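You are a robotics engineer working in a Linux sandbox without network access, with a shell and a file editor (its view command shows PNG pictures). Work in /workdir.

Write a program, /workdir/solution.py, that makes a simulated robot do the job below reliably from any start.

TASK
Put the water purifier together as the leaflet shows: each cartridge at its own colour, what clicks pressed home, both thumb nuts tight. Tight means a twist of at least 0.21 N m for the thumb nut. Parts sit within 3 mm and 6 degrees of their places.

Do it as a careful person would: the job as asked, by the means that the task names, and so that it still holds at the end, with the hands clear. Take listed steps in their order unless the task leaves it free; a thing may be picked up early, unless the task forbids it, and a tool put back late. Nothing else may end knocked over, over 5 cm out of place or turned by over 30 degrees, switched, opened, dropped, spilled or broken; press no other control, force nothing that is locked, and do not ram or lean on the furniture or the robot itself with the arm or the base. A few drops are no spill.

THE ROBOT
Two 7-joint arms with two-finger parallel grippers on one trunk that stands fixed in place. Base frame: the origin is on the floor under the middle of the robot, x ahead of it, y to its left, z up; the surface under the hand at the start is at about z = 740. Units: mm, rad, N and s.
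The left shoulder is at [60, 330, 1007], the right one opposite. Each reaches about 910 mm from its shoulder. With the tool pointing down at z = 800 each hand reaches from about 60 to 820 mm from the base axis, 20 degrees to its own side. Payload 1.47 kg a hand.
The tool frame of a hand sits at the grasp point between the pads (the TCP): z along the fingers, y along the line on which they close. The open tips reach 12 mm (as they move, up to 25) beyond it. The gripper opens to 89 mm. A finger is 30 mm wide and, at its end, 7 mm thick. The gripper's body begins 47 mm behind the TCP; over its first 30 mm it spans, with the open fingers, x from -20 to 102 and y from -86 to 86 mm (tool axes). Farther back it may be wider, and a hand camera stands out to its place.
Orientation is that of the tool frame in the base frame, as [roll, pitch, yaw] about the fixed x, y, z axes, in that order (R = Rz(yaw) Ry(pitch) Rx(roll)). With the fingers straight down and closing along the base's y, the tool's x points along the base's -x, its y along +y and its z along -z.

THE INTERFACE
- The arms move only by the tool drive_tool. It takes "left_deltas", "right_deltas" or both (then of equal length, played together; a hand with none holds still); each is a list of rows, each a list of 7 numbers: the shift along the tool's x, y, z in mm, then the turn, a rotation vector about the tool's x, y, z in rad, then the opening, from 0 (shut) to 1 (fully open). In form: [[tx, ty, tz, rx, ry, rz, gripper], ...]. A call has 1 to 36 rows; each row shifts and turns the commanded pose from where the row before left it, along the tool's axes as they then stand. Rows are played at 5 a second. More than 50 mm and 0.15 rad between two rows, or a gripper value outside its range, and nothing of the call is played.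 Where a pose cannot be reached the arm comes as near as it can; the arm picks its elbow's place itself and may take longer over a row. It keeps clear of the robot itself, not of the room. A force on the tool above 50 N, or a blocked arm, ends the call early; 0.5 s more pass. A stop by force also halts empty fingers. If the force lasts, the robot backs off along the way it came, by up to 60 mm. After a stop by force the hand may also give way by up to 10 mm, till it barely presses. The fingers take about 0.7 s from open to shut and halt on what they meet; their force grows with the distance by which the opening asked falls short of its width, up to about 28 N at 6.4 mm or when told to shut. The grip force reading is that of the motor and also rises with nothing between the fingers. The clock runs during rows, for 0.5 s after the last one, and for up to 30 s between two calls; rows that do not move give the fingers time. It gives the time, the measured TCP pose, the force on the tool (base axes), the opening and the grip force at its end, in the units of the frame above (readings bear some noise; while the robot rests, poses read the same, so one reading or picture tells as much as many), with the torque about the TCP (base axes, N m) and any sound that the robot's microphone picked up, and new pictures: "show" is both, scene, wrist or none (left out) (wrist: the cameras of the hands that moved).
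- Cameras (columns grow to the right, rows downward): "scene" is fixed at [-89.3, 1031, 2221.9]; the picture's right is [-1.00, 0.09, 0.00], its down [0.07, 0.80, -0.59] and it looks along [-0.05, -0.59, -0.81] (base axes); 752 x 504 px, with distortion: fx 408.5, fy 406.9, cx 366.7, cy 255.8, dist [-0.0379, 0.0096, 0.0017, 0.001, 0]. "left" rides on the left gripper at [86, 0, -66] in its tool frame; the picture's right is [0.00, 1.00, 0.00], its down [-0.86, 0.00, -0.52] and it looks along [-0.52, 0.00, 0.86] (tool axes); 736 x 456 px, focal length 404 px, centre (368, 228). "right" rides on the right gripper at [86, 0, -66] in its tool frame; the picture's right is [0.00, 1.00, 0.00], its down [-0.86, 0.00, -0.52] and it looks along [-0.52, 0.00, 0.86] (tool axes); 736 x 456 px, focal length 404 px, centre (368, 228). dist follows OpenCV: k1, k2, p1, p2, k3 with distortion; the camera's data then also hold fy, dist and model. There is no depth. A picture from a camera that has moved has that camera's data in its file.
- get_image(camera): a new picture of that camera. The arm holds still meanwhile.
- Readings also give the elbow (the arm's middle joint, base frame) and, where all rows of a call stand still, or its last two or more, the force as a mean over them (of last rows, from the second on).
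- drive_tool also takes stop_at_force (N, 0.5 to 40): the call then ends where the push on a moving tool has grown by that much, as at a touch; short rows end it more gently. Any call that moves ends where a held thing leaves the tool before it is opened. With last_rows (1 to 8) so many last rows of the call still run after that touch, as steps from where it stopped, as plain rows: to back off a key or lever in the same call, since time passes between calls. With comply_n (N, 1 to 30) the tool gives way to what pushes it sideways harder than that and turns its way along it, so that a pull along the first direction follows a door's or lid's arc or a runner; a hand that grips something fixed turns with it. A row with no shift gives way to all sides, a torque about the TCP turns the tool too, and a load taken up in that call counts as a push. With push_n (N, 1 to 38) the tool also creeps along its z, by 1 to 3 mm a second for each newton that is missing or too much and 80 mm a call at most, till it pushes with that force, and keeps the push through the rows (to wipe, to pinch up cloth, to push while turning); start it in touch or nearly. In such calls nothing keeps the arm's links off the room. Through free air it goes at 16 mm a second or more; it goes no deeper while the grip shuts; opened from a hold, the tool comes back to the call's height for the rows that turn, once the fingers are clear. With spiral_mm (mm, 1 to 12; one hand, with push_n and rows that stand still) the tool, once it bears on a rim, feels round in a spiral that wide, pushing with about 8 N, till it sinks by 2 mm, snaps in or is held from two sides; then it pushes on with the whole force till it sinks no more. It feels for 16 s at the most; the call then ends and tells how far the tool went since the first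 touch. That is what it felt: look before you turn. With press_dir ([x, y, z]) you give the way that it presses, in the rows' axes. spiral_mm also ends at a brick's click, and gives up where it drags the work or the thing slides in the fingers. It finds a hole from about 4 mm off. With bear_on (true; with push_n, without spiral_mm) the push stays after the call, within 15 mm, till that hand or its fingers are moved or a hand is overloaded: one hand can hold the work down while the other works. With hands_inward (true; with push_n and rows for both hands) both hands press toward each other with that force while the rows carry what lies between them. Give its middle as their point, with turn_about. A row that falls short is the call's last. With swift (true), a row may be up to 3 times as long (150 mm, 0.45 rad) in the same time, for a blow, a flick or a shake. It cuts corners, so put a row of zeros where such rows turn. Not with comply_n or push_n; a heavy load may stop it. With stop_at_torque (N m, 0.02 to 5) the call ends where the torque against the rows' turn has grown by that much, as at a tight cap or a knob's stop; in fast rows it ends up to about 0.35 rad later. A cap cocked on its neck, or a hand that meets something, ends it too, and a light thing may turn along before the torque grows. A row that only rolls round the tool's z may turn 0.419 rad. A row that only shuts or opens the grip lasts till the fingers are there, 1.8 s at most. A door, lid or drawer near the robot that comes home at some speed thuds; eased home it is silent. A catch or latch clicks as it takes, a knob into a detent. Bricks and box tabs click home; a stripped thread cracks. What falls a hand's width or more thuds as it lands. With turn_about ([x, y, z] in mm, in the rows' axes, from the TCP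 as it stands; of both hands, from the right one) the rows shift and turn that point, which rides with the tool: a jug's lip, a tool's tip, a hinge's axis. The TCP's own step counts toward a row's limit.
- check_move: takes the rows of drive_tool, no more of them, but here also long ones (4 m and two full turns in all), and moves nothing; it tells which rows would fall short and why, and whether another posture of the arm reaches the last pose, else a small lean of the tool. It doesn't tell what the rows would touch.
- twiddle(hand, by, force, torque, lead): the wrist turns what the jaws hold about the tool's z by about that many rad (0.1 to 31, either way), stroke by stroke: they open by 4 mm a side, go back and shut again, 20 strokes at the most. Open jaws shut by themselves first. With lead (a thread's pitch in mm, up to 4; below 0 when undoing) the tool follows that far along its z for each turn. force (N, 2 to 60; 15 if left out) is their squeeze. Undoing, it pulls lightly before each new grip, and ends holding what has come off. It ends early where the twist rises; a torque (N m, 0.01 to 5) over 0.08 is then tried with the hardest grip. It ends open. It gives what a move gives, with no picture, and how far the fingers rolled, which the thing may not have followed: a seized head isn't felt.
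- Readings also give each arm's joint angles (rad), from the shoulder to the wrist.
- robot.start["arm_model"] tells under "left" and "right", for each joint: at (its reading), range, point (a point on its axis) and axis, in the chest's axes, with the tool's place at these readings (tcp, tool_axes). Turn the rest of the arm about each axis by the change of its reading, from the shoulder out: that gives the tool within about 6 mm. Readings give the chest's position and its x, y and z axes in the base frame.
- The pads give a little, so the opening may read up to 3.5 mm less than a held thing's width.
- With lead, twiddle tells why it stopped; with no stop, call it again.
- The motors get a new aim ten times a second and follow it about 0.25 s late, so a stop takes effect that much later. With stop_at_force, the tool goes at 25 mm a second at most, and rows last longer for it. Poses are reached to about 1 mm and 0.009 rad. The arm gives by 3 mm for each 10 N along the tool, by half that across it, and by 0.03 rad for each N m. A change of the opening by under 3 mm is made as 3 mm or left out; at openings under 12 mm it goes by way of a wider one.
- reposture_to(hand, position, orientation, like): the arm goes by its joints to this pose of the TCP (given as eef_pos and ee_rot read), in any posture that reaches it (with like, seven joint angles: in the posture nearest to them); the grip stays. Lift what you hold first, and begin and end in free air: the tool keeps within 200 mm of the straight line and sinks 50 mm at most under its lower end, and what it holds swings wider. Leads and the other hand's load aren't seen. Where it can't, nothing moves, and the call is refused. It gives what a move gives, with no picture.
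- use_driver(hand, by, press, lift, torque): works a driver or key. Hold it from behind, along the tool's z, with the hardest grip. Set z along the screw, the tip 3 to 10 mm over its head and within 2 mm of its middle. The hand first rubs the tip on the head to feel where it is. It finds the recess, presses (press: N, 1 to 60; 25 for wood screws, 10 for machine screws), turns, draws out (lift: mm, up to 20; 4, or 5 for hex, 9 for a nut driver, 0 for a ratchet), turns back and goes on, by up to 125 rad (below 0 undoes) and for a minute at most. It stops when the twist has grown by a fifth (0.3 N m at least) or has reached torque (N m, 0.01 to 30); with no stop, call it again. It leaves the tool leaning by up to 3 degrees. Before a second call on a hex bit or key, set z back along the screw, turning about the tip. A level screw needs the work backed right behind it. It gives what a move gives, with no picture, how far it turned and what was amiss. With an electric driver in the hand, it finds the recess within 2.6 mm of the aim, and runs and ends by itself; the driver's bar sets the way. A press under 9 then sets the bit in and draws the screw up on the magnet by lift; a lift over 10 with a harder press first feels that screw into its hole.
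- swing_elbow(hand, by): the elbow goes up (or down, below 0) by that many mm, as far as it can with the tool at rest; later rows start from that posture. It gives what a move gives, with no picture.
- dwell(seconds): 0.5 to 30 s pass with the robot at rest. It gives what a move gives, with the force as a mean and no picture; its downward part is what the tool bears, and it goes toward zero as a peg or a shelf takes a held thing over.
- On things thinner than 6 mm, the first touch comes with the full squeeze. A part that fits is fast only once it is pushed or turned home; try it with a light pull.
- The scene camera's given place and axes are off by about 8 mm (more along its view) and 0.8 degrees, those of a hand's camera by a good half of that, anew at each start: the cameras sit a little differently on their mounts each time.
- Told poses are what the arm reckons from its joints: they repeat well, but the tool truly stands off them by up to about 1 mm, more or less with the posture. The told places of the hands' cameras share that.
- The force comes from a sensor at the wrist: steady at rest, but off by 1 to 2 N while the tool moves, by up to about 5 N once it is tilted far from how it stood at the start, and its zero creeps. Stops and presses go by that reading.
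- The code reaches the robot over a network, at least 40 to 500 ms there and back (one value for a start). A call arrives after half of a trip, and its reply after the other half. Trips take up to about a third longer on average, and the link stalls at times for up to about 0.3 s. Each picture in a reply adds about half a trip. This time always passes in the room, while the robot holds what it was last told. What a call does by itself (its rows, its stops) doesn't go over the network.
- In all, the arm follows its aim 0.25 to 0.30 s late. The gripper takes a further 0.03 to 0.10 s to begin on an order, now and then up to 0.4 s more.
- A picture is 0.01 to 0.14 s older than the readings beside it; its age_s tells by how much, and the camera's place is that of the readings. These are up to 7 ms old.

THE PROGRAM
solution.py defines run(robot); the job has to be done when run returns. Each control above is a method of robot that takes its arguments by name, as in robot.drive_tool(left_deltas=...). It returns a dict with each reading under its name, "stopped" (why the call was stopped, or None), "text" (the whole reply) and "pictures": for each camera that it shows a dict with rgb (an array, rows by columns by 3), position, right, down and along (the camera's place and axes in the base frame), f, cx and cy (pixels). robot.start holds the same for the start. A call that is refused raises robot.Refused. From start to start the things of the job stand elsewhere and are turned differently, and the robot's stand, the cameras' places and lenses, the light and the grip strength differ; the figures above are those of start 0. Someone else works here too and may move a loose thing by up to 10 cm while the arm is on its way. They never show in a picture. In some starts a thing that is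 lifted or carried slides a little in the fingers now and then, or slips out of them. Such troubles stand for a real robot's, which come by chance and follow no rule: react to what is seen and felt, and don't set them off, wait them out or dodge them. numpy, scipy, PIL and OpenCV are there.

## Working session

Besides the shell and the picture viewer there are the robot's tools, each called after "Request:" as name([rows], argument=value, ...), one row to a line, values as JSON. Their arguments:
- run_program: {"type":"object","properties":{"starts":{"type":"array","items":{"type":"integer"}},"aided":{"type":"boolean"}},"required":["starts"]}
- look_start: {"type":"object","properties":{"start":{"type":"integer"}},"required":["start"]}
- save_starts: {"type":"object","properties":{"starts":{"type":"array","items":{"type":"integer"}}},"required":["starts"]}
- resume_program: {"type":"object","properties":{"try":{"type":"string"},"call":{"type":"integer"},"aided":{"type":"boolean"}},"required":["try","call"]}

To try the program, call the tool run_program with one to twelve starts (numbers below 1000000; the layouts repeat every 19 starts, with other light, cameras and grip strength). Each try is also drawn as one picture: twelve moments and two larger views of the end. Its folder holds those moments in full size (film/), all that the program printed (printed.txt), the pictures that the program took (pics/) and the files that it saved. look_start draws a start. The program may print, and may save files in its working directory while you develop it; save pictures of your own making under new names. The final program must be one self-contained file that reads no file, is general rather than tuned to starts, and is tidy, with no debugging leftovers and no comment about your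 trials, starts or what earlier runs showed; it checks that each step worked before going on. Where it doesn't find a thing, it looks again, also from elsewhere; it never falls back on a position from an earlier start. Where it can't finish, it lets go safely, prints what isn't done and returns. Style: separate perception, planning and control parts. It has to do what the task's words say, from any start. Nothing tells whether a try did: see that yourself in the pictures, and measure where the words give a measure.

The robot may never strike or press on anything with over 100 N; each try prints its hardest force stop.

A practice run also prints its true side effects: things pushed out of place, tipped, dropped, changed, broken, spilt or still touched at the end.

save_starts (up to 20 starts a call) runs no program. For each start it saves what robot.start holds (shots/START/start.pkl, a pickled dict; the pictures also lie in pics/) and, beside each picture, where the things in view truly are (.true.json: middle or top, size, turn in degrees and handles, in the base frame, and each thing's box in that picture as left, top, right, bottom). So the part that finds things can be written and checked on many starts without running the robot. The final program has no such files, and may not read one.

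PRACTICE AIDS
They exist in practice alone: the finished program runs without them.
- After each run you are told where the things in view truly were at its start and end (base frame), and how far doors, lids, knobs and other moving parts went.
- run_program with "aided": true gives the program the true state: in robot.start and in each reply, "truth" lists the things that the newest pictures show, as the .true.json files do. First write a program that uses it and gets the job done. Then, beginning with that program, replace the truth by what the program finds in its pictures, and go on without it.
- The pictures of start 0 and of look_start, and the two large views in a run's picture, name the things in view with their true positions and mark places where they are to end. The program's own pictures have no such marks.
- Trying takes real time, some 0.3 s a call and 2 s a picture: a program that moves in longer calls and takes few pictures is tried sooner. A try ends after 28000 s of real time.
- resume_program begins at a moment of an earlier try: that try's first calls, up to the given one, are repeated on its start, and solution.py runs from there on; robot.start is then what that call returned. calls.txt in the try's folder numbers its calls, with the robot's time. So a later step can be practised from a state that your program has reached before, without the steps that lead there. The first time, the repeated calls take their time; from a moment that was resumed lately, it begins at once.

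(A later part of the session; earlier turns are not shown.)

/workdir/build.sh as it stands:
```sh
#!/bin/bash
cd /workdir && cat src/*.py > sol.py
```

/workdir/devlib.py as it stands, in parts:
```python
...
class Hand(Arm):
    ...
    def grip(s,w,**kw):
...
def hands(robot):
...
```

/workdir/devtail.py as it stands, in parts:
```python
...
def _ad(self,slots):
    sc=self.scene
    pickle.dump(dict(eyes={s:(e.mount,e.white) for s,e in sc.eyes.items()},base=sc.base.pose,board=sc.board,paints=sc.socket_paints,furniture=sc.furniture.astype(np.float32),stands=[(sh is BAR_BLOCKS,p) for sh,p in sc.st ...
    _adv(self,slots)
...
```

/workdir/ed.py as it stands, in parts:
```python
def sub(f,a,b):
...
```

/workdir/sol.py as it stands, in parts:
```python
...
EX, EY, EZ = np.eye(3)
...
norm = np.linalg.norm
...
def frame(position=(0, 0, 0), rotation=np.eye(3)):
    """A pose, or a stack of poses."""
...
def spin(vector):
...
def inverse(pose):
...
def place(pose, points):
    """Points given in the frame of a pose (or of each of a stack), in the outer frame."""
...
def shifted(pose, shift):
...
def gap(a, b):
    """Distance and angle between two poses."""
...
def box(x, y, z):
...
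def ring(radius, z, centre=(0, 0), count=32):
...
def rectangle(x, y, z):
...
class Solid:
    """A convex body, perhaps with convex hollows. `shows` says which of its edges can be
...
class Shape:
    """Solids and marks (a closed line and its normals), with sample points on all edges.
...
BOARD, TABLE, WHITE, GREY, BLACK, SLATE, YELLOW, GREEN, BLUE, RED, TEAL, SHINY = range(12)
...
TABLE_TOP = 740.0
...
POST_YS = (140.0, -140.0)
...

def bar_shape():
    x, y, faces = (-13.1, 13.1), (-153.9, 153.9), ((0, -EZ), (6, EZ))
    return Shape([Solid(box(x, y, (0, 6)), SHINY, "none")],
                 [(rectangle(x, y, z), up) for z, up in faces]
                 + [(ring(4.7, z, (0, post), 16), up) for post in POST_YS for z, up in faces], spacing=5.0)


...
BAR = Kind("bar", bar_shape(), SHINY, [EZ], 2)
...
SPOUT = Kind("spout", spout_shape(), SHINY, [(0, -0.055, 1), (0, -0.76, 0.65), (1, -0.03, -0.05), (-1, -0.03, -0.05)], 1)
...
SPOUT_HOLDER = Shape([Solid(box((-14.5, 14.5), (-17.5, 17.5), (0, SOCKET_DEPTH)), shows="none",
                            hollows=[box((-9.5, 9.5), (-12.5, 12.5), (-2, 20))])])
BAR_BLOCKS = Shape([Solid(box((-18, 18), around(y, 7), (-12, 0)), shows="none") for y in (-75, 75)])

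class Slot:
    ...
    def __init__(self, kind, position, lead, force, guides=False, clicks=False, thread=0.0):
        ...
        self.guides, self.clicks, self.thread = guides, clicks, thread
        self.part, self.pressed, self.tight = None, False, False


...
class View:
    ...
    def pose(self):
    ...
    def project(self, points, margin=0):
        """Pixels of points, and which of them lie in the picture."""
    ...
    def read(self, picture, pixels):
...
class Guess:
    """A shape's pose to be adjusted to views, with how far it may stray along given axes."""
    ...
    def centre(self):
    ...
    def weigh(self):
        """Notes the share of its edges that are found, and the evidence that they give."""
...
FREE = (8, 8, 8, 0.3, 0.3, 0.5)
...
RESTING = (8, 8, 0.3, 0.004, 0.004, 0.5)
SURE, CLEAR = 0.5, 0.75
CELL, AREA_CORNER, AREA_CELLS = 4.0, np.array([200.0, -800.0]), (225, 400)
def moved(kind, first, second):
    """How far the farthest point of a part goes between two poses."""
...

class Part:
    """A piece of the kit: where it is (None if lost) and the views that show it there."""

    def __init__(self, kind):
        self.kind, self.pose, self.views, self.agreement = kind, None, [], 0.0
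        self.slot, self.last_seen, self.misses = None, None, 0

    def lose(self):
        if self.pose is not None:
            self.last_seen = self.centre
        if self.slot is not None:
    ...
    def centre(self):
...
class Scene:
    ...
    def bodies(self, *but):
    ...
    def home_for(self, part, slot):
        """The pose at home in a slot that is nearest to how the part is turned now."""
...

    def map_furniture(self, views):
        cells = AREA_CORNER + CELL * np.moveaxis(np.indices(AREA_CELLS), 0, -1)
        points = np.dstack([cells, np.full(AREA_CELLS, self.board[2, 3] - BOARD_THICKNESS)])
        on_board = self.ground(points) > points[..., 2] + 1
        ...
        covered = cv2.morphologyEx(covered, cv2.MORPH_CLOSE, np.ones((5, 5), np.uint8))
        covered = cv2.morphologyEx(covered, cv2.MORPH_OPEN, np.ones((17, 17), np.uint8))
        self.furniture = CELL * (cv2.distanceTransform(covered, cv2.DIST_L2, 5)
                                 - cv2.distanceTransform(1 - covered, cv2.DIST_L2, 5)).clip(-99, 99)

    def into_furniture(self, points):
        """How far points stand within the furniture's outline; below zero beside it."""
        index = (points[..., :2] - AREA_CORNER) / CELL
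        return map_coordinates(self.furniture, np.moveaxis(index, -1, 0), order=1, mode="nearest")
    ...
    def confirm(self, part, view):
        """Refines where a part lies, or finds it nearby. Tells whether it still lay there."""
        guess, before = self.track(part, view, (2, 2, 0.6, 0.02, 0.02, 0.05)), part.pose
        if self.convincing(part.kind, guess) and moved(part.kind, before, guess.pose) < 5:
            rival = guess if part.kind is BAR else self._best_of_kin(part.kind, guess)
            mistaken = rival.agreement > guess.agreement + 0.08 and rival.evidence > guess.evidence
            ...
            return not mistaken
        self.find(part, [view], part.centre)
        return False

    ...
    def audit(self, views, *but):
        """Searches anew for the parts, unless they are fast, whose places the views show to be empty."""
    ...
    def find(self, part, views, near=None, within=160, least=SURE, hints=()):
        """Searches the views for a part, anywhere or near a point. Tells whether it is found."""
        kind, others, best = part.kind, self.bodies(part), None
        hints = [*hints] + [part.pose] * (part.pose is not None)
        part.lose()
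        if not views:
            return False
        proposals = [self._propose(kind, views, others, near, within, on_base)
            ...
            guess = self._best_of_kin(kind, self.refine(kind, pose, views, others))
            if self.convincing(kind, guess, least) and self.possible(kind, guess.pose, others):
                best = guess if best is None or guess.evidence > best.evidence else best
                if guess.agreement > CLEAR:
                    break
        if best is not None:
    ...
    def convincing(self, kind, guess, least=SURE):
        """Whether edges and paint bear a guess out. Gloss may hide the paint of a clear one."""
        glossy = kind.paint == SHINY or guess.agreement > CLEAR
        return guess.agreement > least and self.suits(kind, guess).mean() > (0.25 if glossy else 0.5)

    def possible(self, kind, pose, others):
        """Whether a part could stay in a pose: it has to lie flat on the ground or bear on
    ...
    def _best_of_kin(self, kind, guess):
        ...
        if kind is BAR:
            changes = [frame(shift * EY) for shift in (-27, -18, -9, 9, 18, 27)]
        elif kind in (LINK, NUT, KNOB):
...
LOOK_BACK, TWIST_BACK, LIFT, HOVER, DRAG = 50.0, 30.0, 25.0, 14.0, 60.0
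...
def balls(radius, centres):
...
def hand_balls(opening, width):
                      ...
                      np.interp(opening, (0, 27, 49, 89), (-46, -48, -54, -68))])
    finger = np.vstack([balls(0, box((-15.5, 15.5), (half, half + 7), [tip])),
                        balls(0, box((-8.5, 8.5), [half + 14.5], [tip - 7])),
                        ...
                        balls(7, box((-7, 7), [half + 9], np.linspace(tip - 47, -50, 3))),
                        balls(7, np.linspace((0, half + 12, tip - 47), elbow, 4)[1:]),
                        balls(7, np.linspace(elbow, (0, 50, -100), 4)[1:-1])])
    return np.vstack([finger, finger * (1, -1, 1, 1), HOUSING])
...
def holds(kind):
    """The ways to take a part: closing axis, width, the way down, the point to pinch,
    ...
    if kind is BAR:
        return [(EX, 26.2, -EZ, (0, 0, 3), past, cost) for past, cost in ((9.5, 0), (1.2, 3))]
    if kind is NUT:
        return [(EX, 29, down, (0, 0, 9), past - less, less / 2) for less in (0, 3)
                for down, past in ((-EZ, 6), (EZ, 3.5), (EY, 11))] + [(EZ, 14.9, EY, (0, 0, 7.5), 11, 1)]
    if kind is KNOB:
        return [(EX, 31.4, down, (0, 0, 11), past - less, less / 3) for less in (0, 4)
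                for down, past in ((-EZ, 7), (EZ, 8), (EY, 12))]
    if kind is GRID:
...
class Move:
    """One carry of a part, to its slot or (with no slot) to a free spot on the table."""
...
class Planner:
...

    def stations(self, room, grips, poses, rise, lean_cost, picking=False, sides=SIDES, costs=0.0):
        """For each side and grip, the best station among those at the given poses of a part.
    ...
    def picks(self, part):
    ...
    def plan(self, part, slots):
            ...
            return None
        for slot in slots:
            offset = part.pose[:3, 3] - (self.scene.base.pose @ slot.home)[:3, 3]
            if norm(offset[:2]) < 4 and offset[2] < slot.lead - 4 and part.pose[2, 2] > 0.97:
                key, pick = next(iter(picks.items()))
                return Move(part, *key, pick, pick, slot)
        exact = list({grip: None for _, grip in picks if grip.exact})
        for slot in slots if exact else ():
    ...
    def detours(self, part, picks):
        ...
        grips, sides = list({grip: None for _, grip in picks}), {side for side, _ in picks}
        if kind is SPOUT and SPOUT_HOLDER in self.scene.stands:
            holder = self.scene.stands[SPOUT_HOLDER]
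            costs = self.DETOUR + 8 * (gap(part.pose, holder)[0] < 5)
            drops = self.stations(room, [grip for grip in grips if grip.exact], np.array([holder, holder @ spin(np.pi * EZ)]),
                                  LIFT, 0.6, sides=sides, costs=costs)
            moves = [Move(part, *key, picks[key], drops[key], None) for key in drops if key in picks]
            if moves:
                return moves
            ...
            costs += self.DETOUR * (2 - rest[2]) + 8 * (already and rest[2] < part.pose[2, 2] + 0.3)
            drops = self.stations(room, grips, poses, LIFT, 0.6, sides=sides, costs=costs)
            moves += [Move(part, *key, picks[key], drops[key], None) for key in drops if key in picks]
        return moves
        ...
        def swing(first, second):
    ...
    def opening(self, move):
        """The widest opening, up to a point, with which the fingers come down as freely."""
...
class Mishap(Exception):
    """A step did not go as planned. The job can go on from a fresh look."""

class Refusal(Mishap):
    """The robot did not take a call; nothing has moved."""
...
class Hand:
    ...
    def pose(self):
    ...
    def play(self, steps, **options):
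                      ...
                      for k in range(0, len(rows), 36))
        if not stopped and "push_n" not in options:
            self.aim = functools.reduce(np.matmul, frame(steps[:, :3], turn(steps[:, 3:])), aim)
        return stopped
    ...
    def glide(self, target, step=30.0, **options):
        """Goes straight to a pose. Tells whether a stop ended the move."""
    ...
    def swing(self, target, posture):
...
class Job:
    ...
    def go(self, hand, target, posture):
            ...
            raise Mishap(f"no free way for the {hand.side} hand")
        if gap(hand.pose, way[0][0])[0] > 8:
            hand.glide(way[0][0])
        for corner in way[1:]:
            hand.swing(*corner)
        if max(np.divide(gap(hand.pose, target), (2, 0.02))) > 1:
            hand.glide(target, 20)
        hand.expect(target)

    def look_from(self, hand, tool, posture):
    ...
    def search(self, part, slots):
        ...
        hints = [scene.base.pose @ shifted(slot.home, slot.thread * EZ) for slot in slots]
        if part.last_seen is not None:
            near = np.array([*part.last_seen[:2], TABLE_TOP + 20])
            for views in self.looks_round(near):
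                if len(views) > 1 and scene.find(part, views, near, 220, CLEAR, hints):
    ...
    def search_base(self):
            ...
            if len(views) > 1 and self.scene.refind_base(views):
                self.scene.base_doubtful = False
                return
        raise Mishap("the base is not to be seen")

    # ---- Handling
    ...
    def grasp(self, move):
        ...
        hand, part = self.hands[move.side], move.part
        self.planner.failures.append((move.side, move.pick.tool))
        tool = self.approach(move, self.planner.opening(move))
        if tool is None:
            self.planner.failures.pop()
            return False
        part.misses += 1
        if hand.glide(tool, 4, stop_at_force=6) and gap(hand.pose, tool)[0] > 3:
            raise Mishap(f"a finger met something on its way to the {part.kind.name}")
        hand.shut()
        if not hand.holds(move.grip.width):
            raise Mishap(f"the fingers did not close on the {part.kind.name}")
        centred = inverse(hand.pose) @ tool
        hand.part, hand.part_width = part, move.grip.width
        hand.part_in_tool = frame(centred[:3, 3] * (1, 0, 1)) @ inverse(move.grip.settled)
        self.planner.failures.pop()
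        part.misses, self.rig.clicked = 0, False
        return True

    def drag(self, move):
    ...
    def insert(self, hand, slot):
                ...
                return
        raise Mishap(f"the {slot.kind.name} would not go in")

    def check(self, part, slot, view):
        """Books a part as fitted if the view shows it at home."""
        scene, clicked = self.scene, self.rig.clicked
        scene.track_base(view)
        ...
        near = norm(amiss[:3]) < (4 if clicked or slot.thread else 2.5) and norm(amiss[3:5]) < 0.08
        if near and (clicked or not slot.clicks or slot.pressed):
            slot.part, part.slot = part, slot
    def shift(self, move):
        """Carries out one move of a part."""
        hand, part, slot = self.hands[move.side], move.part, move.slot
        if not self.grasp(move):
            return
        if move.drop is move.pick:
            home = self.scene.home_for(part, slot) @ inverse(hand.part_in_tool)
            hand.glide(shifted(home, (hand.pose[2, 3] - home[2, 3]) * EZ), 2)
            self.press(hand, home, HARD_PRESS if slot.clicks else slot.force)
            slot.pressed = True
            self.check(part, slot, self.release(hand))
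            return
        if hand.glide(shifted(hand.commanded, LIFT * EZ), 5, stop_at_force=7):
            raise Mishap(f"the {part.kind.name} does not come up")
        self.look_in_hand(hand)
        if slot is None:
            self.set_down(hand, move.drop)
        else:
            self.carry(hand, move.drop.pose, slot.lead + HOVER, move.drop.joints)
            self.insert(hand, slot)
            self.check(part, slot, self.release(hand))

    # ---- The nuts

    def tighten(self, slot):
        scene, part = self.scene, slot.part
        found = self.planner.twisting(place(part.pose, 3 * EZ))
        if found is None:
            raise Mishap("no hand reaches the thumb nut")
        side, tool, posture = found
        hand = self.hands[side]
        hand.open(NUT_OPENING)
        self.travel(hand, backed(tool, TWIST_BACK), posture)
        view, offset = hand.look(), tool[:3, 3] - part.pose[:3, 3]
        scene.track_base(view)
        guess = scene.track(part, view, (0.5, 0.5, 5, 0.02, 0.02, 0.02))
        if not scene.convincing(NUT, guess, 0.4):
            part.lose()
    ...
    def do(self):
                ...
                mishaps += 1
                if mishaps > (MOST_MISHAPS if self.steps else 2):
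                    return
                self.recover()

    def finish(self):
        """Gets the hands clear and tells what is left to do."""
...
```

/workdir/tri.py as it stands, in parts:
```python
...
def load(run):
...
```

View /workdir/v/a.png

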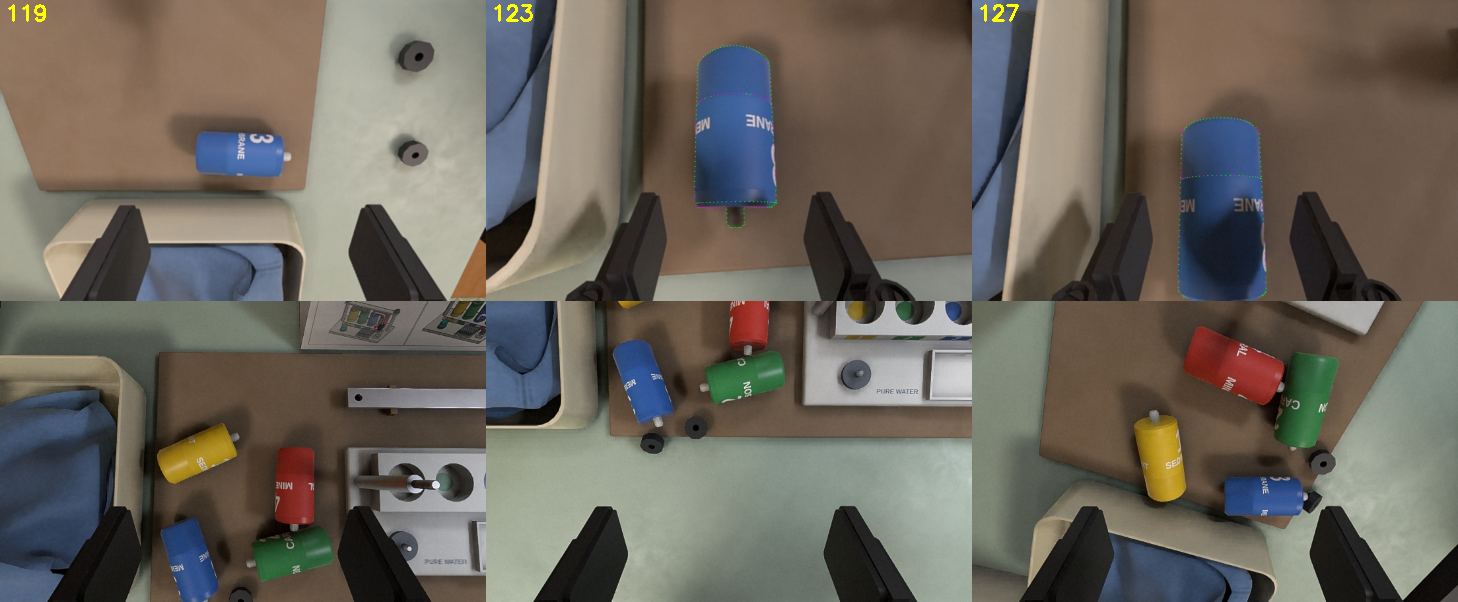

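```bash
cd /workdir; python - <<'E'
import json,glob
for s in range(19):
    f=glob.glob(f'shots/{s}/pics/*scene*.true.json')
    if not f: continue
    d=json.load(open(f[0]));L=d if isinstance(d,list) else d.get('things',d)
    if s==0: print([t.get('name') for t in L]); print(L[0])
    print(s,[{k:v for k,v in t.items() if k not in('box',)} for t in L if any(w in t.get('name','') for w in('basket','leaflet','easel','box','bin','stand'))])
E
cat tri.py | head -30
```

```text
['clamp bar', 'drip grid', 'sediment cartridge', 'carbon cartridge', 'membrane cartridge', 'mineral cartridge', 'link piece', 'link piece', 'thumb nut', 'thumb nut', 'spout', 'flow knob', 'blue shorts', 'purifier base', 'washing basket']
{'name': 'clamp bar', 'centre': [755.0, -85.0, 764.0], 'size': [308.0, 26.0, 6.0], 'yaw': -90.0, 'tilt': 0, 'foot_top_z': [761.0, 767.0], 'box': [142, 238, 162, 295]}
0 [{'name': 'washing basket', 'centre': [640.0, 448.0, 780.0], 'size': [290.0, 216.0, 80.0], 'yaw': 0.0, 'tilt': 0, 'foot_top_z': [740.0, 820.0]}]
1 []
2 []
3 []
4 [{'name': 'rice bin lever', 'centre': [725.0, 715.0, 836.0], 'handles': [[718.0, 715.0, 842.0]], 'moves': 'slides', 'axis': [0.0, 0.0, -1.0], 'now': -0.0, 'shut_open': [0.0, 40.0]}]
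5 []
6 []
7 [{'name': 'washing basket', 'centre': [640.0, 448.0, 780.0], 'size': [290.0, 216.0, 80.0], 'yaw': 0.0, 'tilt': 0, 'foot_top_z': [740.0, 820.0]}]
8 [{'name': 'washing basket', 'centre': [690.0, 548.0, 780.0], 'size': [290.0, 216.0, 80.0], 'yaw': 0.0, 'tilt': 0, 'foot_top_z': [740.0, 820.0]}]
9 []
10 []
11 []
12 []
13 []
14 []
15 []
16 [{'name': 'purifier leaflet', 'centre': [932.0, -3.0, 873.0], 'size': [420.0, 193.0, 265.0], 'yaw': -90.0, 'tilt': 0, 'foot_top_z': [740.0, 1005.0]}]
17 [{'name': 'washing basket', 'centre': [640.0, 448.0, 780.0], 'size': [290.0, 216.0, 80.0], 'yaw': 0.0, 'tilt': 0, 'foot_top_z': [740.0, 820.0]}]
18 [{'name': 'washing basket', 'centre': [640.0, 548.0, 780.0], 'size': [290.0, 216.0, 80.0], 'yaw': 0.0, 'tilt': 0, 'foot_top_z': [740.0, 820.0]}]
import numpy as np,pickle,glob
def load(run):
    out=[None]
    for f in sorted(glob.glob(f'runs/{run}/k*.pkl')):
        side,d=pickle.load(open(f,'rb')); out.append((side,d))
    return out
def ray(P,x,y):
    u,v=735-x,455-y
    d=P['along']+P['right']*(u-P['cx'])/P['f']+P['down']*(v-P['cy'])/P['f']
    return P['position'],d/np.linalg.norm(d)
def tri(K,obs):
    A=np.zeros((3,3));b=np.zeros(3);rs=[]
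    for k,x,y in obs:
        s,d=K[k];o,r=ray(d['pictures'][s],x,y);M=np.eye(3)-np.outer(r,r);A+=M;b+=M@o;rs.append((M,o))
    p=np.linalg.solve(A,b)
    return p,max(np.linalg.norm(M@(p-o)) for M,o in rs)
if __name__=='__main__':
    K=load('004_start0')
    for n,o in dict(sy=[(1,260,186),(14,478,262)],sg=[(1,329,186),(14,403,261)],sr=[(1,468,186),(14,252,259)],
      dy=[(1,264,196),(14,473,267)],dr=[(1,463,197),(14,257,264)],
      bfl=[(1,214,221),(14,516,221)],bfr=[(1,513,221),(14,216,216)],bbl=[(1,228,153),(14,524,308)],bbr=[(1,501,155),(14,203,303)],
      kd=[(1,250,277),(14,467,180)],ks=[(1,247,272),(14,470,172)],
      t1=[(1,368,242),(14,364,209)],t2=[(1,478,315),(14,274,147)],
      s1=[(1,492,256),(14,250,184)],s2=[(1,544,286),(14,211,155)],
      h1=[(1,229,105),(14,554,413)],h2=[(1,501,107),(14,171,407)],
      pt1=[(2,109,108),(14,633,204)],pt2=[(2,619,115),(14,97,195)],ps1=[(2,130,127),(14,608,220)],ps2=[(2,591,133),(14,121,214)],
      pl1=[(1,161,322),(14,534,147)],pl2=[(1,564,322),(14,203,142)],pl3=[(1,204,160),(14,556,321)],pl4=[(1,524,162),(14,173,316)]).items():
        p,e=tri(K,o);print(n,np.round(p-[608.5,-85,749],1),round(e,1))
    for s,d in K[1:4]:
        from devlib import rpy
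```

```bash
cd /workdir; cat > t28.py <<'E'
from st import *
ims=[]
for s in (38,39,40,41,42,45):
    sc,pl,_=state(f'029_start{s}',26);x0,y0=sc.base.pose[:2,3]
    ys=np.arange(380,480,1.0);out=[]
    for x in np.arange(-170,171,30):
        d=sc.into_furniture(np.c_[np.full(len(ys),x0+x),y0+ys]);out.append(int(ys[(d>0).argmax()]) if (d>0).any() else None)
    xs=np.arange(160,260,1.0);o2=[]
    for y in np.arange(-250,251,50):
        d=sc.into_furniture(np.c_[x0+xs,np.full(len(xs),y0+y)]);o2.append(int(xs[(d>0).argmax()]) if (d>0).any() else None)
    print(s,out,o2,(sc.board[:2,3]-[x0,y0]).round(1))
    ims.append(cv2.cvtColor(np.uint8((sc.furniture>0)*200)[::-1,::-1].copy(),cv2.COLOR_GRAY2RGB))
sheet(ims,3)
E
OMP_NUM_THREADS=1 python t28.py
```

```text
38 [None, None, 448, 411, 411, 411, 423, 423, 423, 424, 443, None] [None, 182, 182, 182, 182, 182, 182, 182, 182, 182, None] [9.7 1. ]
39 [None, None, None, None, None, 474, 434, 434, 434, 434, 449, None] [None, 181, 181, 181, 181, 181, 181, 189, 189, 189, None] [9.6 0.8]
40 [None, None, 436, 412, 412, 428, 412, 412, 412, 412, 444, None] [None, 181, 181, 181, 181, 181, 181, 189, 189, 189, None] [9.4 1. ]
41 [None, None, 462, 410, 410, 410, 410, 410, 410, 430, 441, None] [None, 178, 178, 178, 178, 178, 182, 182, 190, 190, None] [9.4 0.9]
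42 [None, 447, 434, 431, 422, 410, 410, 430, 434, 434, 439, None] [None, 180, 180, 180, 180, 180, 180, 180, 180, 180, None] [9.9 1. ]
45 [None, 447, 432, 427, 412, 412, 412, 412, 412, 432, 439, None] [None, 181, 181, 181, 181, 181, 181, 181, 181, 181, None] [9.5 0.9]
```

```bash
cd /workdir; cat t3.py; ls sc data | head -30; cat dv.py | head -60
```

```text
from dv import *
NAMES={'yellow cartridge':'sediment','green cartridge':'carbon','blue cartridge':'membrane','red cartridge':'mineral','thumb nut':'nut'}
def scene_of(S,verbose=True):
    sc=Scene();V=[view_of(load(S,k),sc.eyes) for k in range(1,13)]
    t=time.time();ok=sc.find_base(V[0]);ok2=sc.calibrate(V);sc.find_board(V);sc.map_furniture(V)
    tr=truths(S);bar=[t for t in tr if t['name']=='clamp bar'][0]['centre'];o=np.array([bar[0]-110,bar[1],749])
    line=f'{S} {ok and ok2} {sc.board[:2,3]-o[:2]} '
    sc.find_missing(V)
    for p in sc.parts:
        if p.pose is None: line+=f'\n   LOST {p.kind.name}';continue
        T=min([t for t in tr if NAMES.get(p.kind.name,p.kind.name) in t['name']],key=lambda t:norm(t['centre']-p.centre))
        e=p.centre-T['centre'];tilt=np.degrees(np.arccos(p.pose[2,2].clip(-1,1)))
        if norm(e)>2.5 or abs(tilt-T['tilt'])>4 or p.agreement<.6: line+=f"\n   {p.kind.name} err {e} tilt {tilt:.0f}/{T['tilt']} agree {p.agreement:.2f}"
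    if verbose: print(line,'t',round(time.time()-t,1),flush=True)
    return sc,V
if __name__=='__main__':
    import os;os.makedirs('sc',exist_ok=True)
    for S in map(int,sys.argv[1:]):
        sc,V=scene_of(S)
        pickle.dump(dict(base=sc.base.pose,board=sc.board,paints=sc.socket_paints,eyes={s:(e.mount,e.white) for s,e in sc.eyes.items()},drift=[v.drift for v in V],furniture=sc.furniture,parts=[p.pose for p in sc.parts]),open(f'sc/{S}.pkl','wb'))
data:
19
20
21
22
23
24
25
26
27
28
29
30
31
32
33
34
35
36
37

sc:
19.pkl
20.pkl
21.pkl
22.pkl
23.pkl
24.pkl
25.pkl
26.pkl
import time,pickle,glob,sys
from sol import *
from sv import load,old,sheet,crop
np.set_printoptions(precision=2,suppress=True,linewidth=200)
def tool_of(d,side): return frame(d[side+'_eef_pos'],Rotation.from_euler('xyz',d[side+'_ee_rot']).as_matrix())
def view_of(sd,eyes):
    side,d=sd;v=View(d['pictures'][side],eyes[side],tool_of(d,side),d[side+'_gripper_width']);v.truth=d.get('truth');v.side=side;return v
def survey(S):
    eyes={s:Eye() for s in SIDES};return eyes,[view_of(load(S,k),eyes) for k in range(1,13)]
def truths(S):
    T=[]
    for k in range(1,13):
        for t in load(S,k)[1]['truth']:
            if not any(u['name']==t['name'] and norm(np.subtract(u['centre'],t['centre']))<8 for u in T if 'centre' in t): T.append(t)
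    return T
def draw(view,guesses,reach=2.5,z=2,box=None,gamma=.8):
    im=(255*(view.image/255.)**gamma).astype(np.uint8);im=cv2.resize(im,None,fx=z,fy=z,interpolation=cv2.INTER_CUBIC);P=[]
    for g in guesses:
        m=Match(view,g.shape,g.pose,g.others,reach,g.lenient);P.append(m.pixels)
        for p,o,t in zip(m.pixels,m.offsets,m.trust):
            cv2.circle(im,tuple(np.int32(((p+.5)*z-.5)*16)),16,(0,255,0) if abs(o)<1.3 and t>.3 else (255,0,255),-1,cv2.LINE_AA,4)
    if box:
        P=np.vstack(P)
        if not len(P): return np.zeros((box,box,3),np.uint8)
        c=(P.min(0)+P.max(0))/2*z;h=min(int(np.ptp(P,axis=0).max()/2*z+12*z),390)
        return crop(im,int(c[0]),int(c[1]),h,box)
    return im
def calibrated(S):
    eyes,V=survey(S);T,M,Dr=pickle.load(open('/workdir/cal.pkl','rb'))[S]
    for e,m in zip(eyes.values(),M): e.mount=m
    for v,d in zip(V,Dr): v.drift=d
    for s in SIDES:
        P=place(T,box((-30,30),(-60,0,60),[30.5]));c=[]
        for v in V:
            if v.side==s:
                px,ok=v.project(P);c.append(v.read(v.image,px[ok]))
        eyes[s].white=np.median(np.vstack(c),0)
    for v in V: v.paints=classify(v.image,v.eye.white)
    return eyes,V,T
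PAL=np.array([(150,90,40),(150,220,150),(255,255,255),(140,140,140),(0,0,0),(120,0,200),(240,220,0),(0,130,0),(0,0,255),(255,0,0),(0,220,220),(255,0,255)],np.uint8)
def saved(S):
    d=pickle.load(open(f'/workdir/sc/{S}.pkl','rb'));sc=Scene()
    for s,(m,w) in d['eyes'].items(): sc.eyes[s].mount,sc.eyes[s].white=m,w
    V=[view_of(load(S,k),sc.eyes) for k in range(1,13)]
    for v,x in zip(V,d['drift']): v.drift=x
    sc.base.pose,sc.board,sc.socket_paints=d['base'],d['board'],d['paints'];sc.map_furniture(V)
    for p,x in zip(sc.parts,d['parts']): p.pose=x
    return sc,V
```

View /workdir/v/a.png

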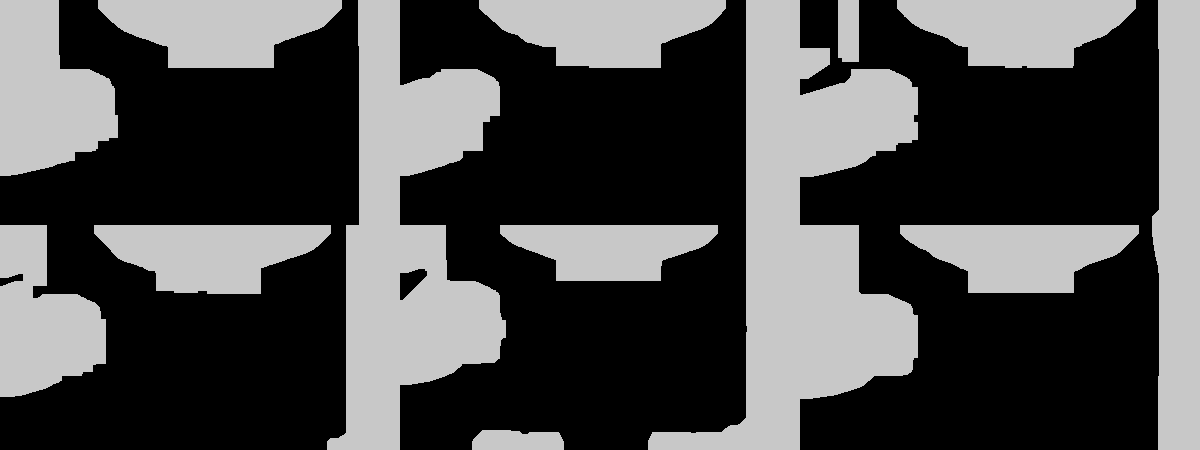

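```bash
cd /workdir; sed -n 1,30p src/a_geometry.py; sed -n '/^class Shape/,$p' src/a_geometry.py; cat ed.py
```

```text
"""Puts the water purifier together.

The file has five parts: geometry, the kit's shapes, perception, planning and control.
Units are mm, rad, N and s. A pose is a 4 x 4 matrix in the robot's base frame.
"""
import contextlib
import functools
import itertools
import re

import cv2
import numpy as np
from scipy.ndimage import distance_transform_edt, map_coordinates
from scipy.spatial import ConvexHull
from scipy.spatial.transform import Rotation

# ======================================================================================
# Geometry
# ======================================================================================

EX, EY, EZ = np.eye(3)
SIDES = ("left", "right")
norm = np.linalg.norm
rad = np.radians


def unit(v):
    return v / (norm(v, axis=-1, keepdims=True) + 1e-12)


class Shape:
    """Solids and marks (a closed line and its normals), with sample points on all edges.
    Faint marks show in some lights only. Small features, which tell one end or side from
    the other, get a greater weight."""

    def __init__(self, solids, marks=(), faint=(), spacing=3.0):
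        self.solids = solids
        self.corners = np.vstack([solid.corners for solid in solids])
        self.centre = (self.corners.min(0) + self.corners.max(0)) / 2
        self.half = self.corners.max(0) - self.centre
        self.radius = norm(self.corners - self.centre, axis=1).max()
        edges = []
        for solid in solids:
            for a, b, n1, n2 in solid.edges:
                sharp = n1 @ n2 < 0.85
                if solid.shows != "none" and not (sharp and solid.shows == "flanks"):
                    edges.append((a, b, n1, n2, sharp and solid.shows == "all", solid.paint,
                                  False, solid.radius < 9 and solid.shows == "outline"))
        for k, (line, normals) in enumerate([*marks, *faint]):
            small = np.ptp(line, axis=0).max() < 12
            edges += [(a, b, normal, normal, True, -1, k >= len(marks), small) for a, b, normal
                      in zip(line, np.roll(line, 1, 0), np.broadcast_to(normals, line.shape))]
        rows = []
        for a, b, n1, n2, *traits, small in edges:
            count = int(np.ceil(norm(b - a) / spacing))
            rows += [np.r_[a + (b - a) * (k + 0.5) / count, unit(b - a), n1, n2, traits,
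                           norm(b - a) / count * (3 if small else 1)] for k in range(count)]
        rows = np.reshape(rows, (-1, 16))
        self.points, self.tangents, self.normals1, self.normals2 = np.split(rows[:, :12], 4, 1)
        self.crease, self.paint, self.faint = rows[:, 12] > 0, rows[:, 13].astype(int), rows[:, 14] > 0
        self.length = rows[:, 15]

    def distance(self, points):
        return np.min([solid.distance(points) for solid in self.solids], 0)

    def hides(self, pose, points, eye, grow):
        back = inverse(pose)
        points, eye = place(back, points), place(back, eye)
        hidden = np.zeros(len(points), bool)
        near = norm(np.cross(self.centre - eye, unit(points - eye)), axis=1) < self.radius + 4
        if near.any():
            hidden[near] = np.any([s.hides(points[near], eye, grow) for s in self.solids], 0)
        return hidden
def sub(f,a,b):
    f='/workdir/src/'+{'a':'a_geometry','b':'b_kit','c':'c_sight','d':'d_scene','e':'e_plan','f':'f_control'}[f]+'.py'
    s=open(f).read();assert s.count(a)==1,(f,a,s.count(a));open(f,'w').write(s.replace(a,b))
```

```bash
cd /workdir; cat > e1.py <<'E'
from ed import sub
# ---- kit
sub('b','''def bar_shape():
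    x, y, faces = (-13.1, 13.1), (-153.9, 153.9), ((0, -EZ), (6, EZ))
    return Shape([Solid(box(x, y, (0, 6)), SHINY, "none")],
                 [(rectangle(x, y, z), up) for z, up in faces]
''','''def bar_shape(outlined=True):
    x, y, faces = (-13.1, 13.1), (-153.9, 153.9), ((0, -EZ), (6, EZ))
    return Shape([Solid(box(x, y, (0, 6)), SHINY, "none")],
                 [(rectangle(x, y, z), up) for z, up in faces if outlined]
''')
sub('b','''BAR_BLOCKS = Shape''','''BAR_HOLES = bar_shape(outlined=False)
BAR_BLOCKS = Shape''')
sub('b','self.part, self.pressed, self.tight = None, False, False','self.part, self.tight = None, False')
# ---- scene
sub('d','''class Part:
''','''def hole_evidence(bar):
    """How far the holes bear out a guess at the bar: only they tell where it is lengthwise."""
    return Guess(BAR_HOLES, bar.pose, bar.views, bar.others, FREE).weigh().evidence


def hole_shifts(bar):
    """The likeliest shifts of a guess at the bar that put its holes on round spots."""
    along, top, apart = np.arange(-300.0, 301), 6.0 * (bar.pose[2, 2] > 0), int(POST_YS[0] - POST_YS[1])
    points = place(bar.pose, along[:, None, None] * EY + np.vstack([top * EZ, ring(8, top, count=8)]))
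    spots = np.zeros(len(along))
    for view in bar.views:
        pixels, inside = view.project(points)
        colours = view.read(view.image, pixels).astype(float)
        spots += inside.all(1) * norm(colours[:, 1:] - colours[:, :1], axis=2).min(1)
    merit = gaussian_filter1d(spots[:-apart] + spots[apart:], 2)
    peaks = np.flatnonzero(merit == maximum_filter1d(merit, 13))
    return along[peaks[np.argsort(-merit[peaks])[:3]]] + apart / 2


class Part:
''')
sub('a','import distance_transform_edt, map_coordinates','import distance_transform_edt, gaussian_filter1d, map_coordinates, maximum_filter1d')
sub('d','self.slot, self.last_seen, self.misses = None, None, 0','self.slot, self.last_pose, self.misses = None, None, 0')
sub('d','self.last_seen = self.centre','self.last_pose = self.pose')
sub('d','''        covered = cv2.morphologyEx(covered, cv2.MORPH_OPEN, np.ones((17, 17), np.uint8))
''','''        covered = cv2.morphologyEx(covered, cv2.MORPH_OPEN, np.ones((17, 17), np.uint8))
        beside = covered & cv2.dilate(np.uint8(on_board), np.ones((51, 51), np.uint8))
        for column, row, columns, rows, _ in cv2.connectedComponentsWithStats(beside)[2][1:]:
            piece = np.s_[row:row + rows, column:column + columns]
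            if beside[piece].mean() > 0.6:
                covered[piece] |= ~on_board[piece]
''')
sub('d','''    def map_furniture(self, views):
''','''    def map_furniture(self, views):
        """Maps what covers the table. Next to the board, rounded corners are taken as square."""
''')
sub('d','''        if self.convincing(part.kind, guess) and moved(part.kind, before, guess.pose) < 5:
''','''        belied = part.kind is BAR and hole_evidence(guess) < -15
        if self.convincing(part.kind, guess) and moved(part.kind, before, guess.pose) < 5 and not belied:
''')
sub('d','''        self.find(part, [view], part.centre)
        return False''','''        self.find(part, [view], part.centre, least=PLAIN)
        return False''')
sub('d','SURE, CLEAR = 0.5, 0.75','SURE, CLEAR, PLAIN = 0.5, 0.75, 0.85')
sub('d','''            if self.convincing(kind, guess, least) and self.possible(kind, guess.pose, others):
                best = guess if best is None or guess.evidence > best.evidence else best
                if guess.agreement > CLEAR:
''','''            if kind is BAR and hole_evidence(guess) < 20:
                continue
            if self.convincing(kind, guess, least) and self.possible(kind, guess.pose, others):
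                best = guess if best is None or guess.evidence > best.evidence else best
                if guess.agreement > CLEAR:
''')
sub('d','''        hints = [*hints] + [part.pose] * (part.pose is not None)
        part.lose()
''','''        part.lose()
        hints = [*hints] + [part.last_pose] * (part.last_pose is not None)
''')
sub('d','''        glossy = kind.paint == SHINY or guess.agreement > CLEAR
''','''        if kind.paint == SHINY and guess.agreement > max(least, PLAIN):
            return True
        glossy = kind.paint == SHINY or guess.agreement > CLEAR
''')
sub('d','for shift in (-27, -18, -9, 9, 18, 27)]','for shift in hole_shifts(guess)]')
# ---- planning
sub('e','''                        balls(7, np.linspace((0, half + 12, tip - 47), elbow, 4)[1:]),
                        balls(7, np.linspace(elbow, (0, 50, -100), 4)[1:-1])])''','''                        balls(7, linkage - 6 * EX), balls(7, linkage + 6 * EX)])''')
sub('e','''    finger = np.vstack([balls(0, box((-15.5''','''    linkage = np.vstack([np.linspace((0, half + 12, tip - 47), elbow, 4)[1:],
                         np.linspace(elbow, (0, 50, -100), 4)[1:-1]])
    finger = np.vstack([balls(0, box((-15.5''')
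sub('e','((9.5, 0), (1.2, 3))]','((9.5, 0), (1.2, 3), (0.3, 5))]')
sub('e','''(EY, 11))] + [(EZ, 14.9, EY, (0, 0, 7.5), 11, 1)]''','''(EY, 11))] + [
            (EZ, 14.9, EY, (0, 0, 7.5), 11, 1), (EX, 29, EY, (0, 0, 18), 11, 0.5)]''')
sub('e','''((-EZ, 7), (EZ, 8), (EY, 12))]''','''((-EZ, 7), (EZ, 8), (EY, 12))] + [(EX, 31.4, EY, (0, 0, 22), 12, 0.5)]''')
sub('e','''        for slot in slots:
            offset = part.pose[:3, 3] - (self.scene.base.pose @ slot.home)[:3, 3]
            if norm(offset[:2]) < 4 and offset[2] < slot.lead - 4 and part.pose[2, 2] > 0.97:
                key, pick = next(iter(picks.items()))
                return Move(part, *key, pick, pick, slot)
''','')
sub('e','''        if kind is SPOUT and SPOUT_HOLDER in self.scene.stands:
            holder = self.scene.stands[SPOUT_HOLDER]
            costs = self.DETOUR + 8 * (gap(part.pose, holder)[0] < 5)
            drops = self.stations(room, [grip for grip in grips if grip.exact], np.array([holder, holder @ spin(np.pi * EZ)]),
                                  LIFT, 0.6, sides=sides, costs=costs)
            moves = [Move(part, *key, picks[key], drops[key], None) for key in drops if key in picks]
''','''        if kind is SPOUT and SPOUT_HOLDER in self.scene.stands:
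            holder = self.scene.stands[SPOUT_HOLDER]
            poses, costs = np.array([holder, holder @ spin(np.pi * EZ)]), 8 * (gap(part.pose, holder)[0] < 5)
            drops = self.stations(room, grips, poses, LIFT, 0.6, sides=sides, costs=self.DETOUR + costs)
            moves = [Move(part, *key, picks[key], drops[key], None) for key in drops if key in picks]
''')
sub('e','''            drops = self.stations(room, grips, poses, LIFT, 0.6, sides=sides, costs=costs)
            moves +=''','''            costs += 0.2 * (np.ptp(place(poses, kind.skin)[..., 0], axis=1) - 120).clip(0)
            drops = self.stations(room, grips, poses, LIFT, 0.6, sides=sides, costs=costs)
            moves +=''')
# ---- control
sub('f','''        if not stopped and "push_n" not in options:
''','''        if not stopped and "push_n" not in options and "out of reach" not in self.rig.reply["text"]:
''')
sub('f','''        if gap(hand.pose, way[0][0])[0] > 8:
            hand.glide(way[0][0])
        for corner in way[1:]:
            hand.swing(*corner)
        if max(np.divide(gap(hand.pose, target), (2, 0.02))) > 1:
            hand.glide(target, 20)
        hand.expect(target)
''','''        if gap(hand.pose, way[0][0])[0] > 8:
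            hand.glide(way[0][0])
        for corner in way[1:]:
            hand.swing(*corner)
        if max(np.divide(gap(hand.pose, target), (2, 0.02))) > 1 and hand.glide(target, 20, stop_at_force=10):
            raise Mishap(f"the {hand.side} hand met something on its way")
        hand.expect(target)
''')
sub('f','''        if part.last_seen is not None:
            near = np.array([*part.last_seen[:2], TABLE_TOP + 20])
''','''        if part.last_pose is not None:
            near = np.array([*place(part.last_pose, part.kind.shape.centre)[:2], TABLE_TOP + 20])
''')
sub('f','''                self.scene.base_doubtful = False
                return
''','''                self.scene.base_doubtful = False
                self.scene.audit(views)
                return
''')
sub('f','''        self.planner.failures.append((move.side, move.pick.tool))
        tool = self.approach(move, self.planner.opening(move))
        if tool is None:
            self.planner.failures.pop()
            return False
        part.misses += 1
        if hand.glide(tool, 4, stop_at_force=6) and gap(hand.pose, tool)[0] > 3:
            raise Mishap(f"a finger met something on its way to the {part.kind.name}")
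        hand.shut()
        if not hand.holds(move.grip.width):
            raise Mishap(f"the fingers did not close on the {part.kind.name}")
        centred = inverse(hand.pose) @ tool
        hand.part, hand.part_width = part, move.grip.width
        hand.part_in_tool = frame(centred[:3, 3] * (1, 0, 1)) @ inverse(move.grip.settled)
        self.planner.failures.pop()
        part.misses, self.rig.clicked = 0, False
        return True
''','''        tool = self.approach(move, self.planner.opening(move))
        if tool is None:
            return False
        part.misses += 1
        if hand.glide(tool, 4, stop_at_force=6) and gap(hand.pose, tool)[0] > 3:
            raise Mishap(f"a finger met something on its way to the {part.kind.name}")
        hand.shut()
        if not hand.holds(move.grip.width):
            part.lose()
            raise Mishap(f"the fingers did not close on the {part.kind.name}")
        centred = inverse(hand.pose) @ tool
        hand.part, hand.part_width = part, move.grip.width
        hand.part_in_tool = frame(centred[:3, 3] * (1, 0, 1)) @ inverse(move.grip.settled)
        part.pose, part.misses, self.rig.clicked = hand.pose @ hand.part_in_tool, 0, False
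        return True
''')
sub('f','''    def check(self, part, slot, view):
        """Books a part as fitted if the view shows it at home."""
''','''    def check(self, part, slot, view, held_fast=False):
        """Books a part as fitted if the view shows it at home. One that clicks must also
        have been heard to, or have withstood a pull."""
''')
sub('f','(clicked or not slot.clicks or slot.pressed)','(clicked or held_fast or not slot.clicks)')
sub('f','''        hand, part, slot = self.hands[move.side], move.part, move.slot
        if not self.grasp(move):
            return
        if move.drop is move.pick:
            home = self.scene.home_for(part, slot) @ inverse(hand.part_in_tool)
            hand.glide(shifted(home, (hand.pose[2, 3] - home[2, 3]) * EZ), 2)
            self.press(hand, home, HARD_PRESS if slot.clicks else slot.force)
            slot.pressed = True
            self.check(part, slot, self.release(hand))
            return
        if hand.glide(shifted(hand.commanded, LIFT * EZ), 5, stop_at_force=7):
            raise Mishap(f"the {part.kind.name} does not come up")
        self.look_in_hand(hand)
        if slot is None:
            self.set_down(hand, move.drop)
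        else:
            self.carry(hand, move.drop.pose, slot.lead + HOVER, move.drop.joints)
            self.insert(hand, slot)
            self.check(part, slot, self.release(hand))
''','''        hand, part, slot = self.hands[move.side], move.part, move.slot
        with self.planner.trying(move.side, move.pick):
            if not self.grasp(move):
                return
            seat = self.seat_of(part)
            if hand.glide(shifted(hand.commanded, LIFT * EZ), 2 if seat else 5, stop_at_force=7):
                self.press_in_place(hand, seat)
                return
            self.look_in_hand(hand)
        with self.planner.trying(move.side, move.drop):
            if slot is None:
                self.set_down(hand, move.drop)
                return
            self.carry(hand, move.drop.pose, slot.lead + HOVER, move.drop.joints)
            self.insert(hand, slot)
        self.check(part, slot, self.release(hand))

    def seat_of(self, part):
        """The open slot in which a part sits, if it does."""
        for slot in self.open_slots():
            offset = part.pose[:3, 3] - (self.scene.base.pose @ slot.home)[:3, 3]
            if slot.kind is part.kind and slot.part is None and norm(offset[:2]) < 7 and offset[2] < slot.lead:
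                return slot
        return None

    def press_in_place(self, hand, slot):
        """Presses home a part that does not come up out of its slot."""
        part = hand.part
        if slot is None:
            raise Mishap(f"the {part.kind.name} does not come up")
        home = self.scene.home_for(part, slot) @ inverse(hand.part_in_tool)
        hand.glide(shifted(home, (hand.pose[2, 3] - home[2, 3]) * EZ), 2, stop_at_force=12)
        self.press(hand, home, HARD_PRESS if slot.clicks else slot.force)
        self.check(part, slot, self.release(hand), held_fast=True)
''')
sub('e','''    def stations(self, room''','''    @contextlib.contextmanager
    def trying(self, side, station):
        """Notes a station at which something goes wrong, so that others are preferred."""
        self.failures.append((side, station.tool))
        yield
        self.failures.pop()

    def stations(self, room''')
sub('f','''                if mishaps > (MOST_MISHAPS if self.steps else 2):
                    return
                self.recover()
''','''                if mishaps > (MOST_MISHAPS if self.steps else 2):
                    return
                self.recover()
                self.scene.base_doubtful |= isinstance(mishap, Obstacle)
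''')
sub('f','''class Refusal(Mishap):''','''class Obstacle(Mishap):
    """A hand has met something where nothing should be."""


class Refusal(Mishap):''')
sub('f','raise Mishap(f"the {hand.side} hand met something on its way")','raise Obstacle(f"the {hand.side} hand met something on its way")')
sub('f','raise Mishap(f"the {slot.kind.name} would not go in")','raise Obstacle(f"the {slot.kind.name} would not go in")')
E
python e1.py && sed -i 's/p\.last_seen/p.last_pose/g' devtail.py && ./build.sh && python -m pyflakes sol.py; cat > t29.py <<'E'
from tk import *
for a in sys.argv[1:]:
    run,n=a.split(':');n=int(n)
    for _,g,sc,part in tracks(run,n):
        if part is sc.base: continue
        d=pickle.load(open(sorted(f for f in glob.glob(f'runs/{run}*/s???.pkl') if int(f[-7:-4])<=n)[-1],'rb'));sc.board,sc.furniture=d['board'],d['furniture'];sc.surveyed=True;sc.stands={(BAR_BLOCKS if b else SPOUT_HOLDER):p for b,p in d["stands"]}
        v=runview(run,n,g)
        G=Guess(part.kind.shape,g['pose'],[v],sc.bodies(part),FREE,lenient=True).weigh();t=time.time()
        r=sc.confirm(part,v)
        print(a,round(G.agreement,2),'holes',round(hole_evidence(G)),r,None if part.pose is None else (part.centre.round(1),round(part.agreement,2)),round(time.time()-t,1))
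E
export OMP_NUM_THREADS=1; python t29.py 029_start38:272 029_start38:276 029_start38:279 029_start38:342 029_start40:189 029_start40:193 029_start40:212 029_start42:169 029_start42:175 029_start42:205 $(for s in 38 39 40 42 45; do awk -v s=$s '/^  #/{n=substr($1,2)} /^CHECK bar/{print "029_start" s ":" n}' runs/029_start$s/log.txt; done)
```

```text
029_start38:272 0.99 holes 105 False (array([754.4, -80.3, 762.8]), np.float64(0.98)) 0.3
029_start38:276 0.66 holes 0 False (array([754.4, -81.2, 762.8]), np.float64(0.99)) 0.6
029_start38:279 0.89 holes -11 True (array([ 758.4, -136.6,  763.1]), np.float64(0.89)) 0.1
029_start38:342 0.94 holes 26 True (array([325.3, -42.5, 742. ]), np.float64(0.94)) 0.0
029_start40:189 0.99 holes 85 True (array([755.5, -86.6, 763.7]), np.float64(0.99)) 0.0
029_start40:193 0.56 holes 0 False (array([760.6, -77.6, 753.4]), np.float64(0.97)) 0.9
029_start40:212 0.6 holes 0 False (array([756. , -85.9, 764.7]), np.float64(0.99)) 1.2
029_start42:169 0.99 holes 0 True (array([804.7, -36. , 762.9]), np.float64(0.99)) 0.0
029_start42:175 0.97 holes 89 True (array([804.6, -36.2, 763.3]), np.float64(0.97)) 0.0
029_start42:205 0.98 holes 90 True (array([804.8, -36.4, 763.1]), np.float64(0.98)) 0.0
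029_start38:407 0.99 holes 0 True (array([631. , -86. , 873.7]), np.float64(0.99)) 0.0
029_start39:196 0.99 holes 0 True (array([647.1, -35.8, 874.5]), np.float64(0.96)) 0.0
029_start40:233 0.99 holes 56 True (array([646.9, -86.7, 873.5]), np.float64(0.99)) 0.0
029_start42:349 0.99 holes 0 True (array([693.1, -36.6, 873.2]), np.float64(0.99)) 0.0
029_start45:222 0.97 holes 0 True (array([646. , -84.5, 872.8]), np.float64(0.96)) 0.0
python3.13: No module named pyflakes
```

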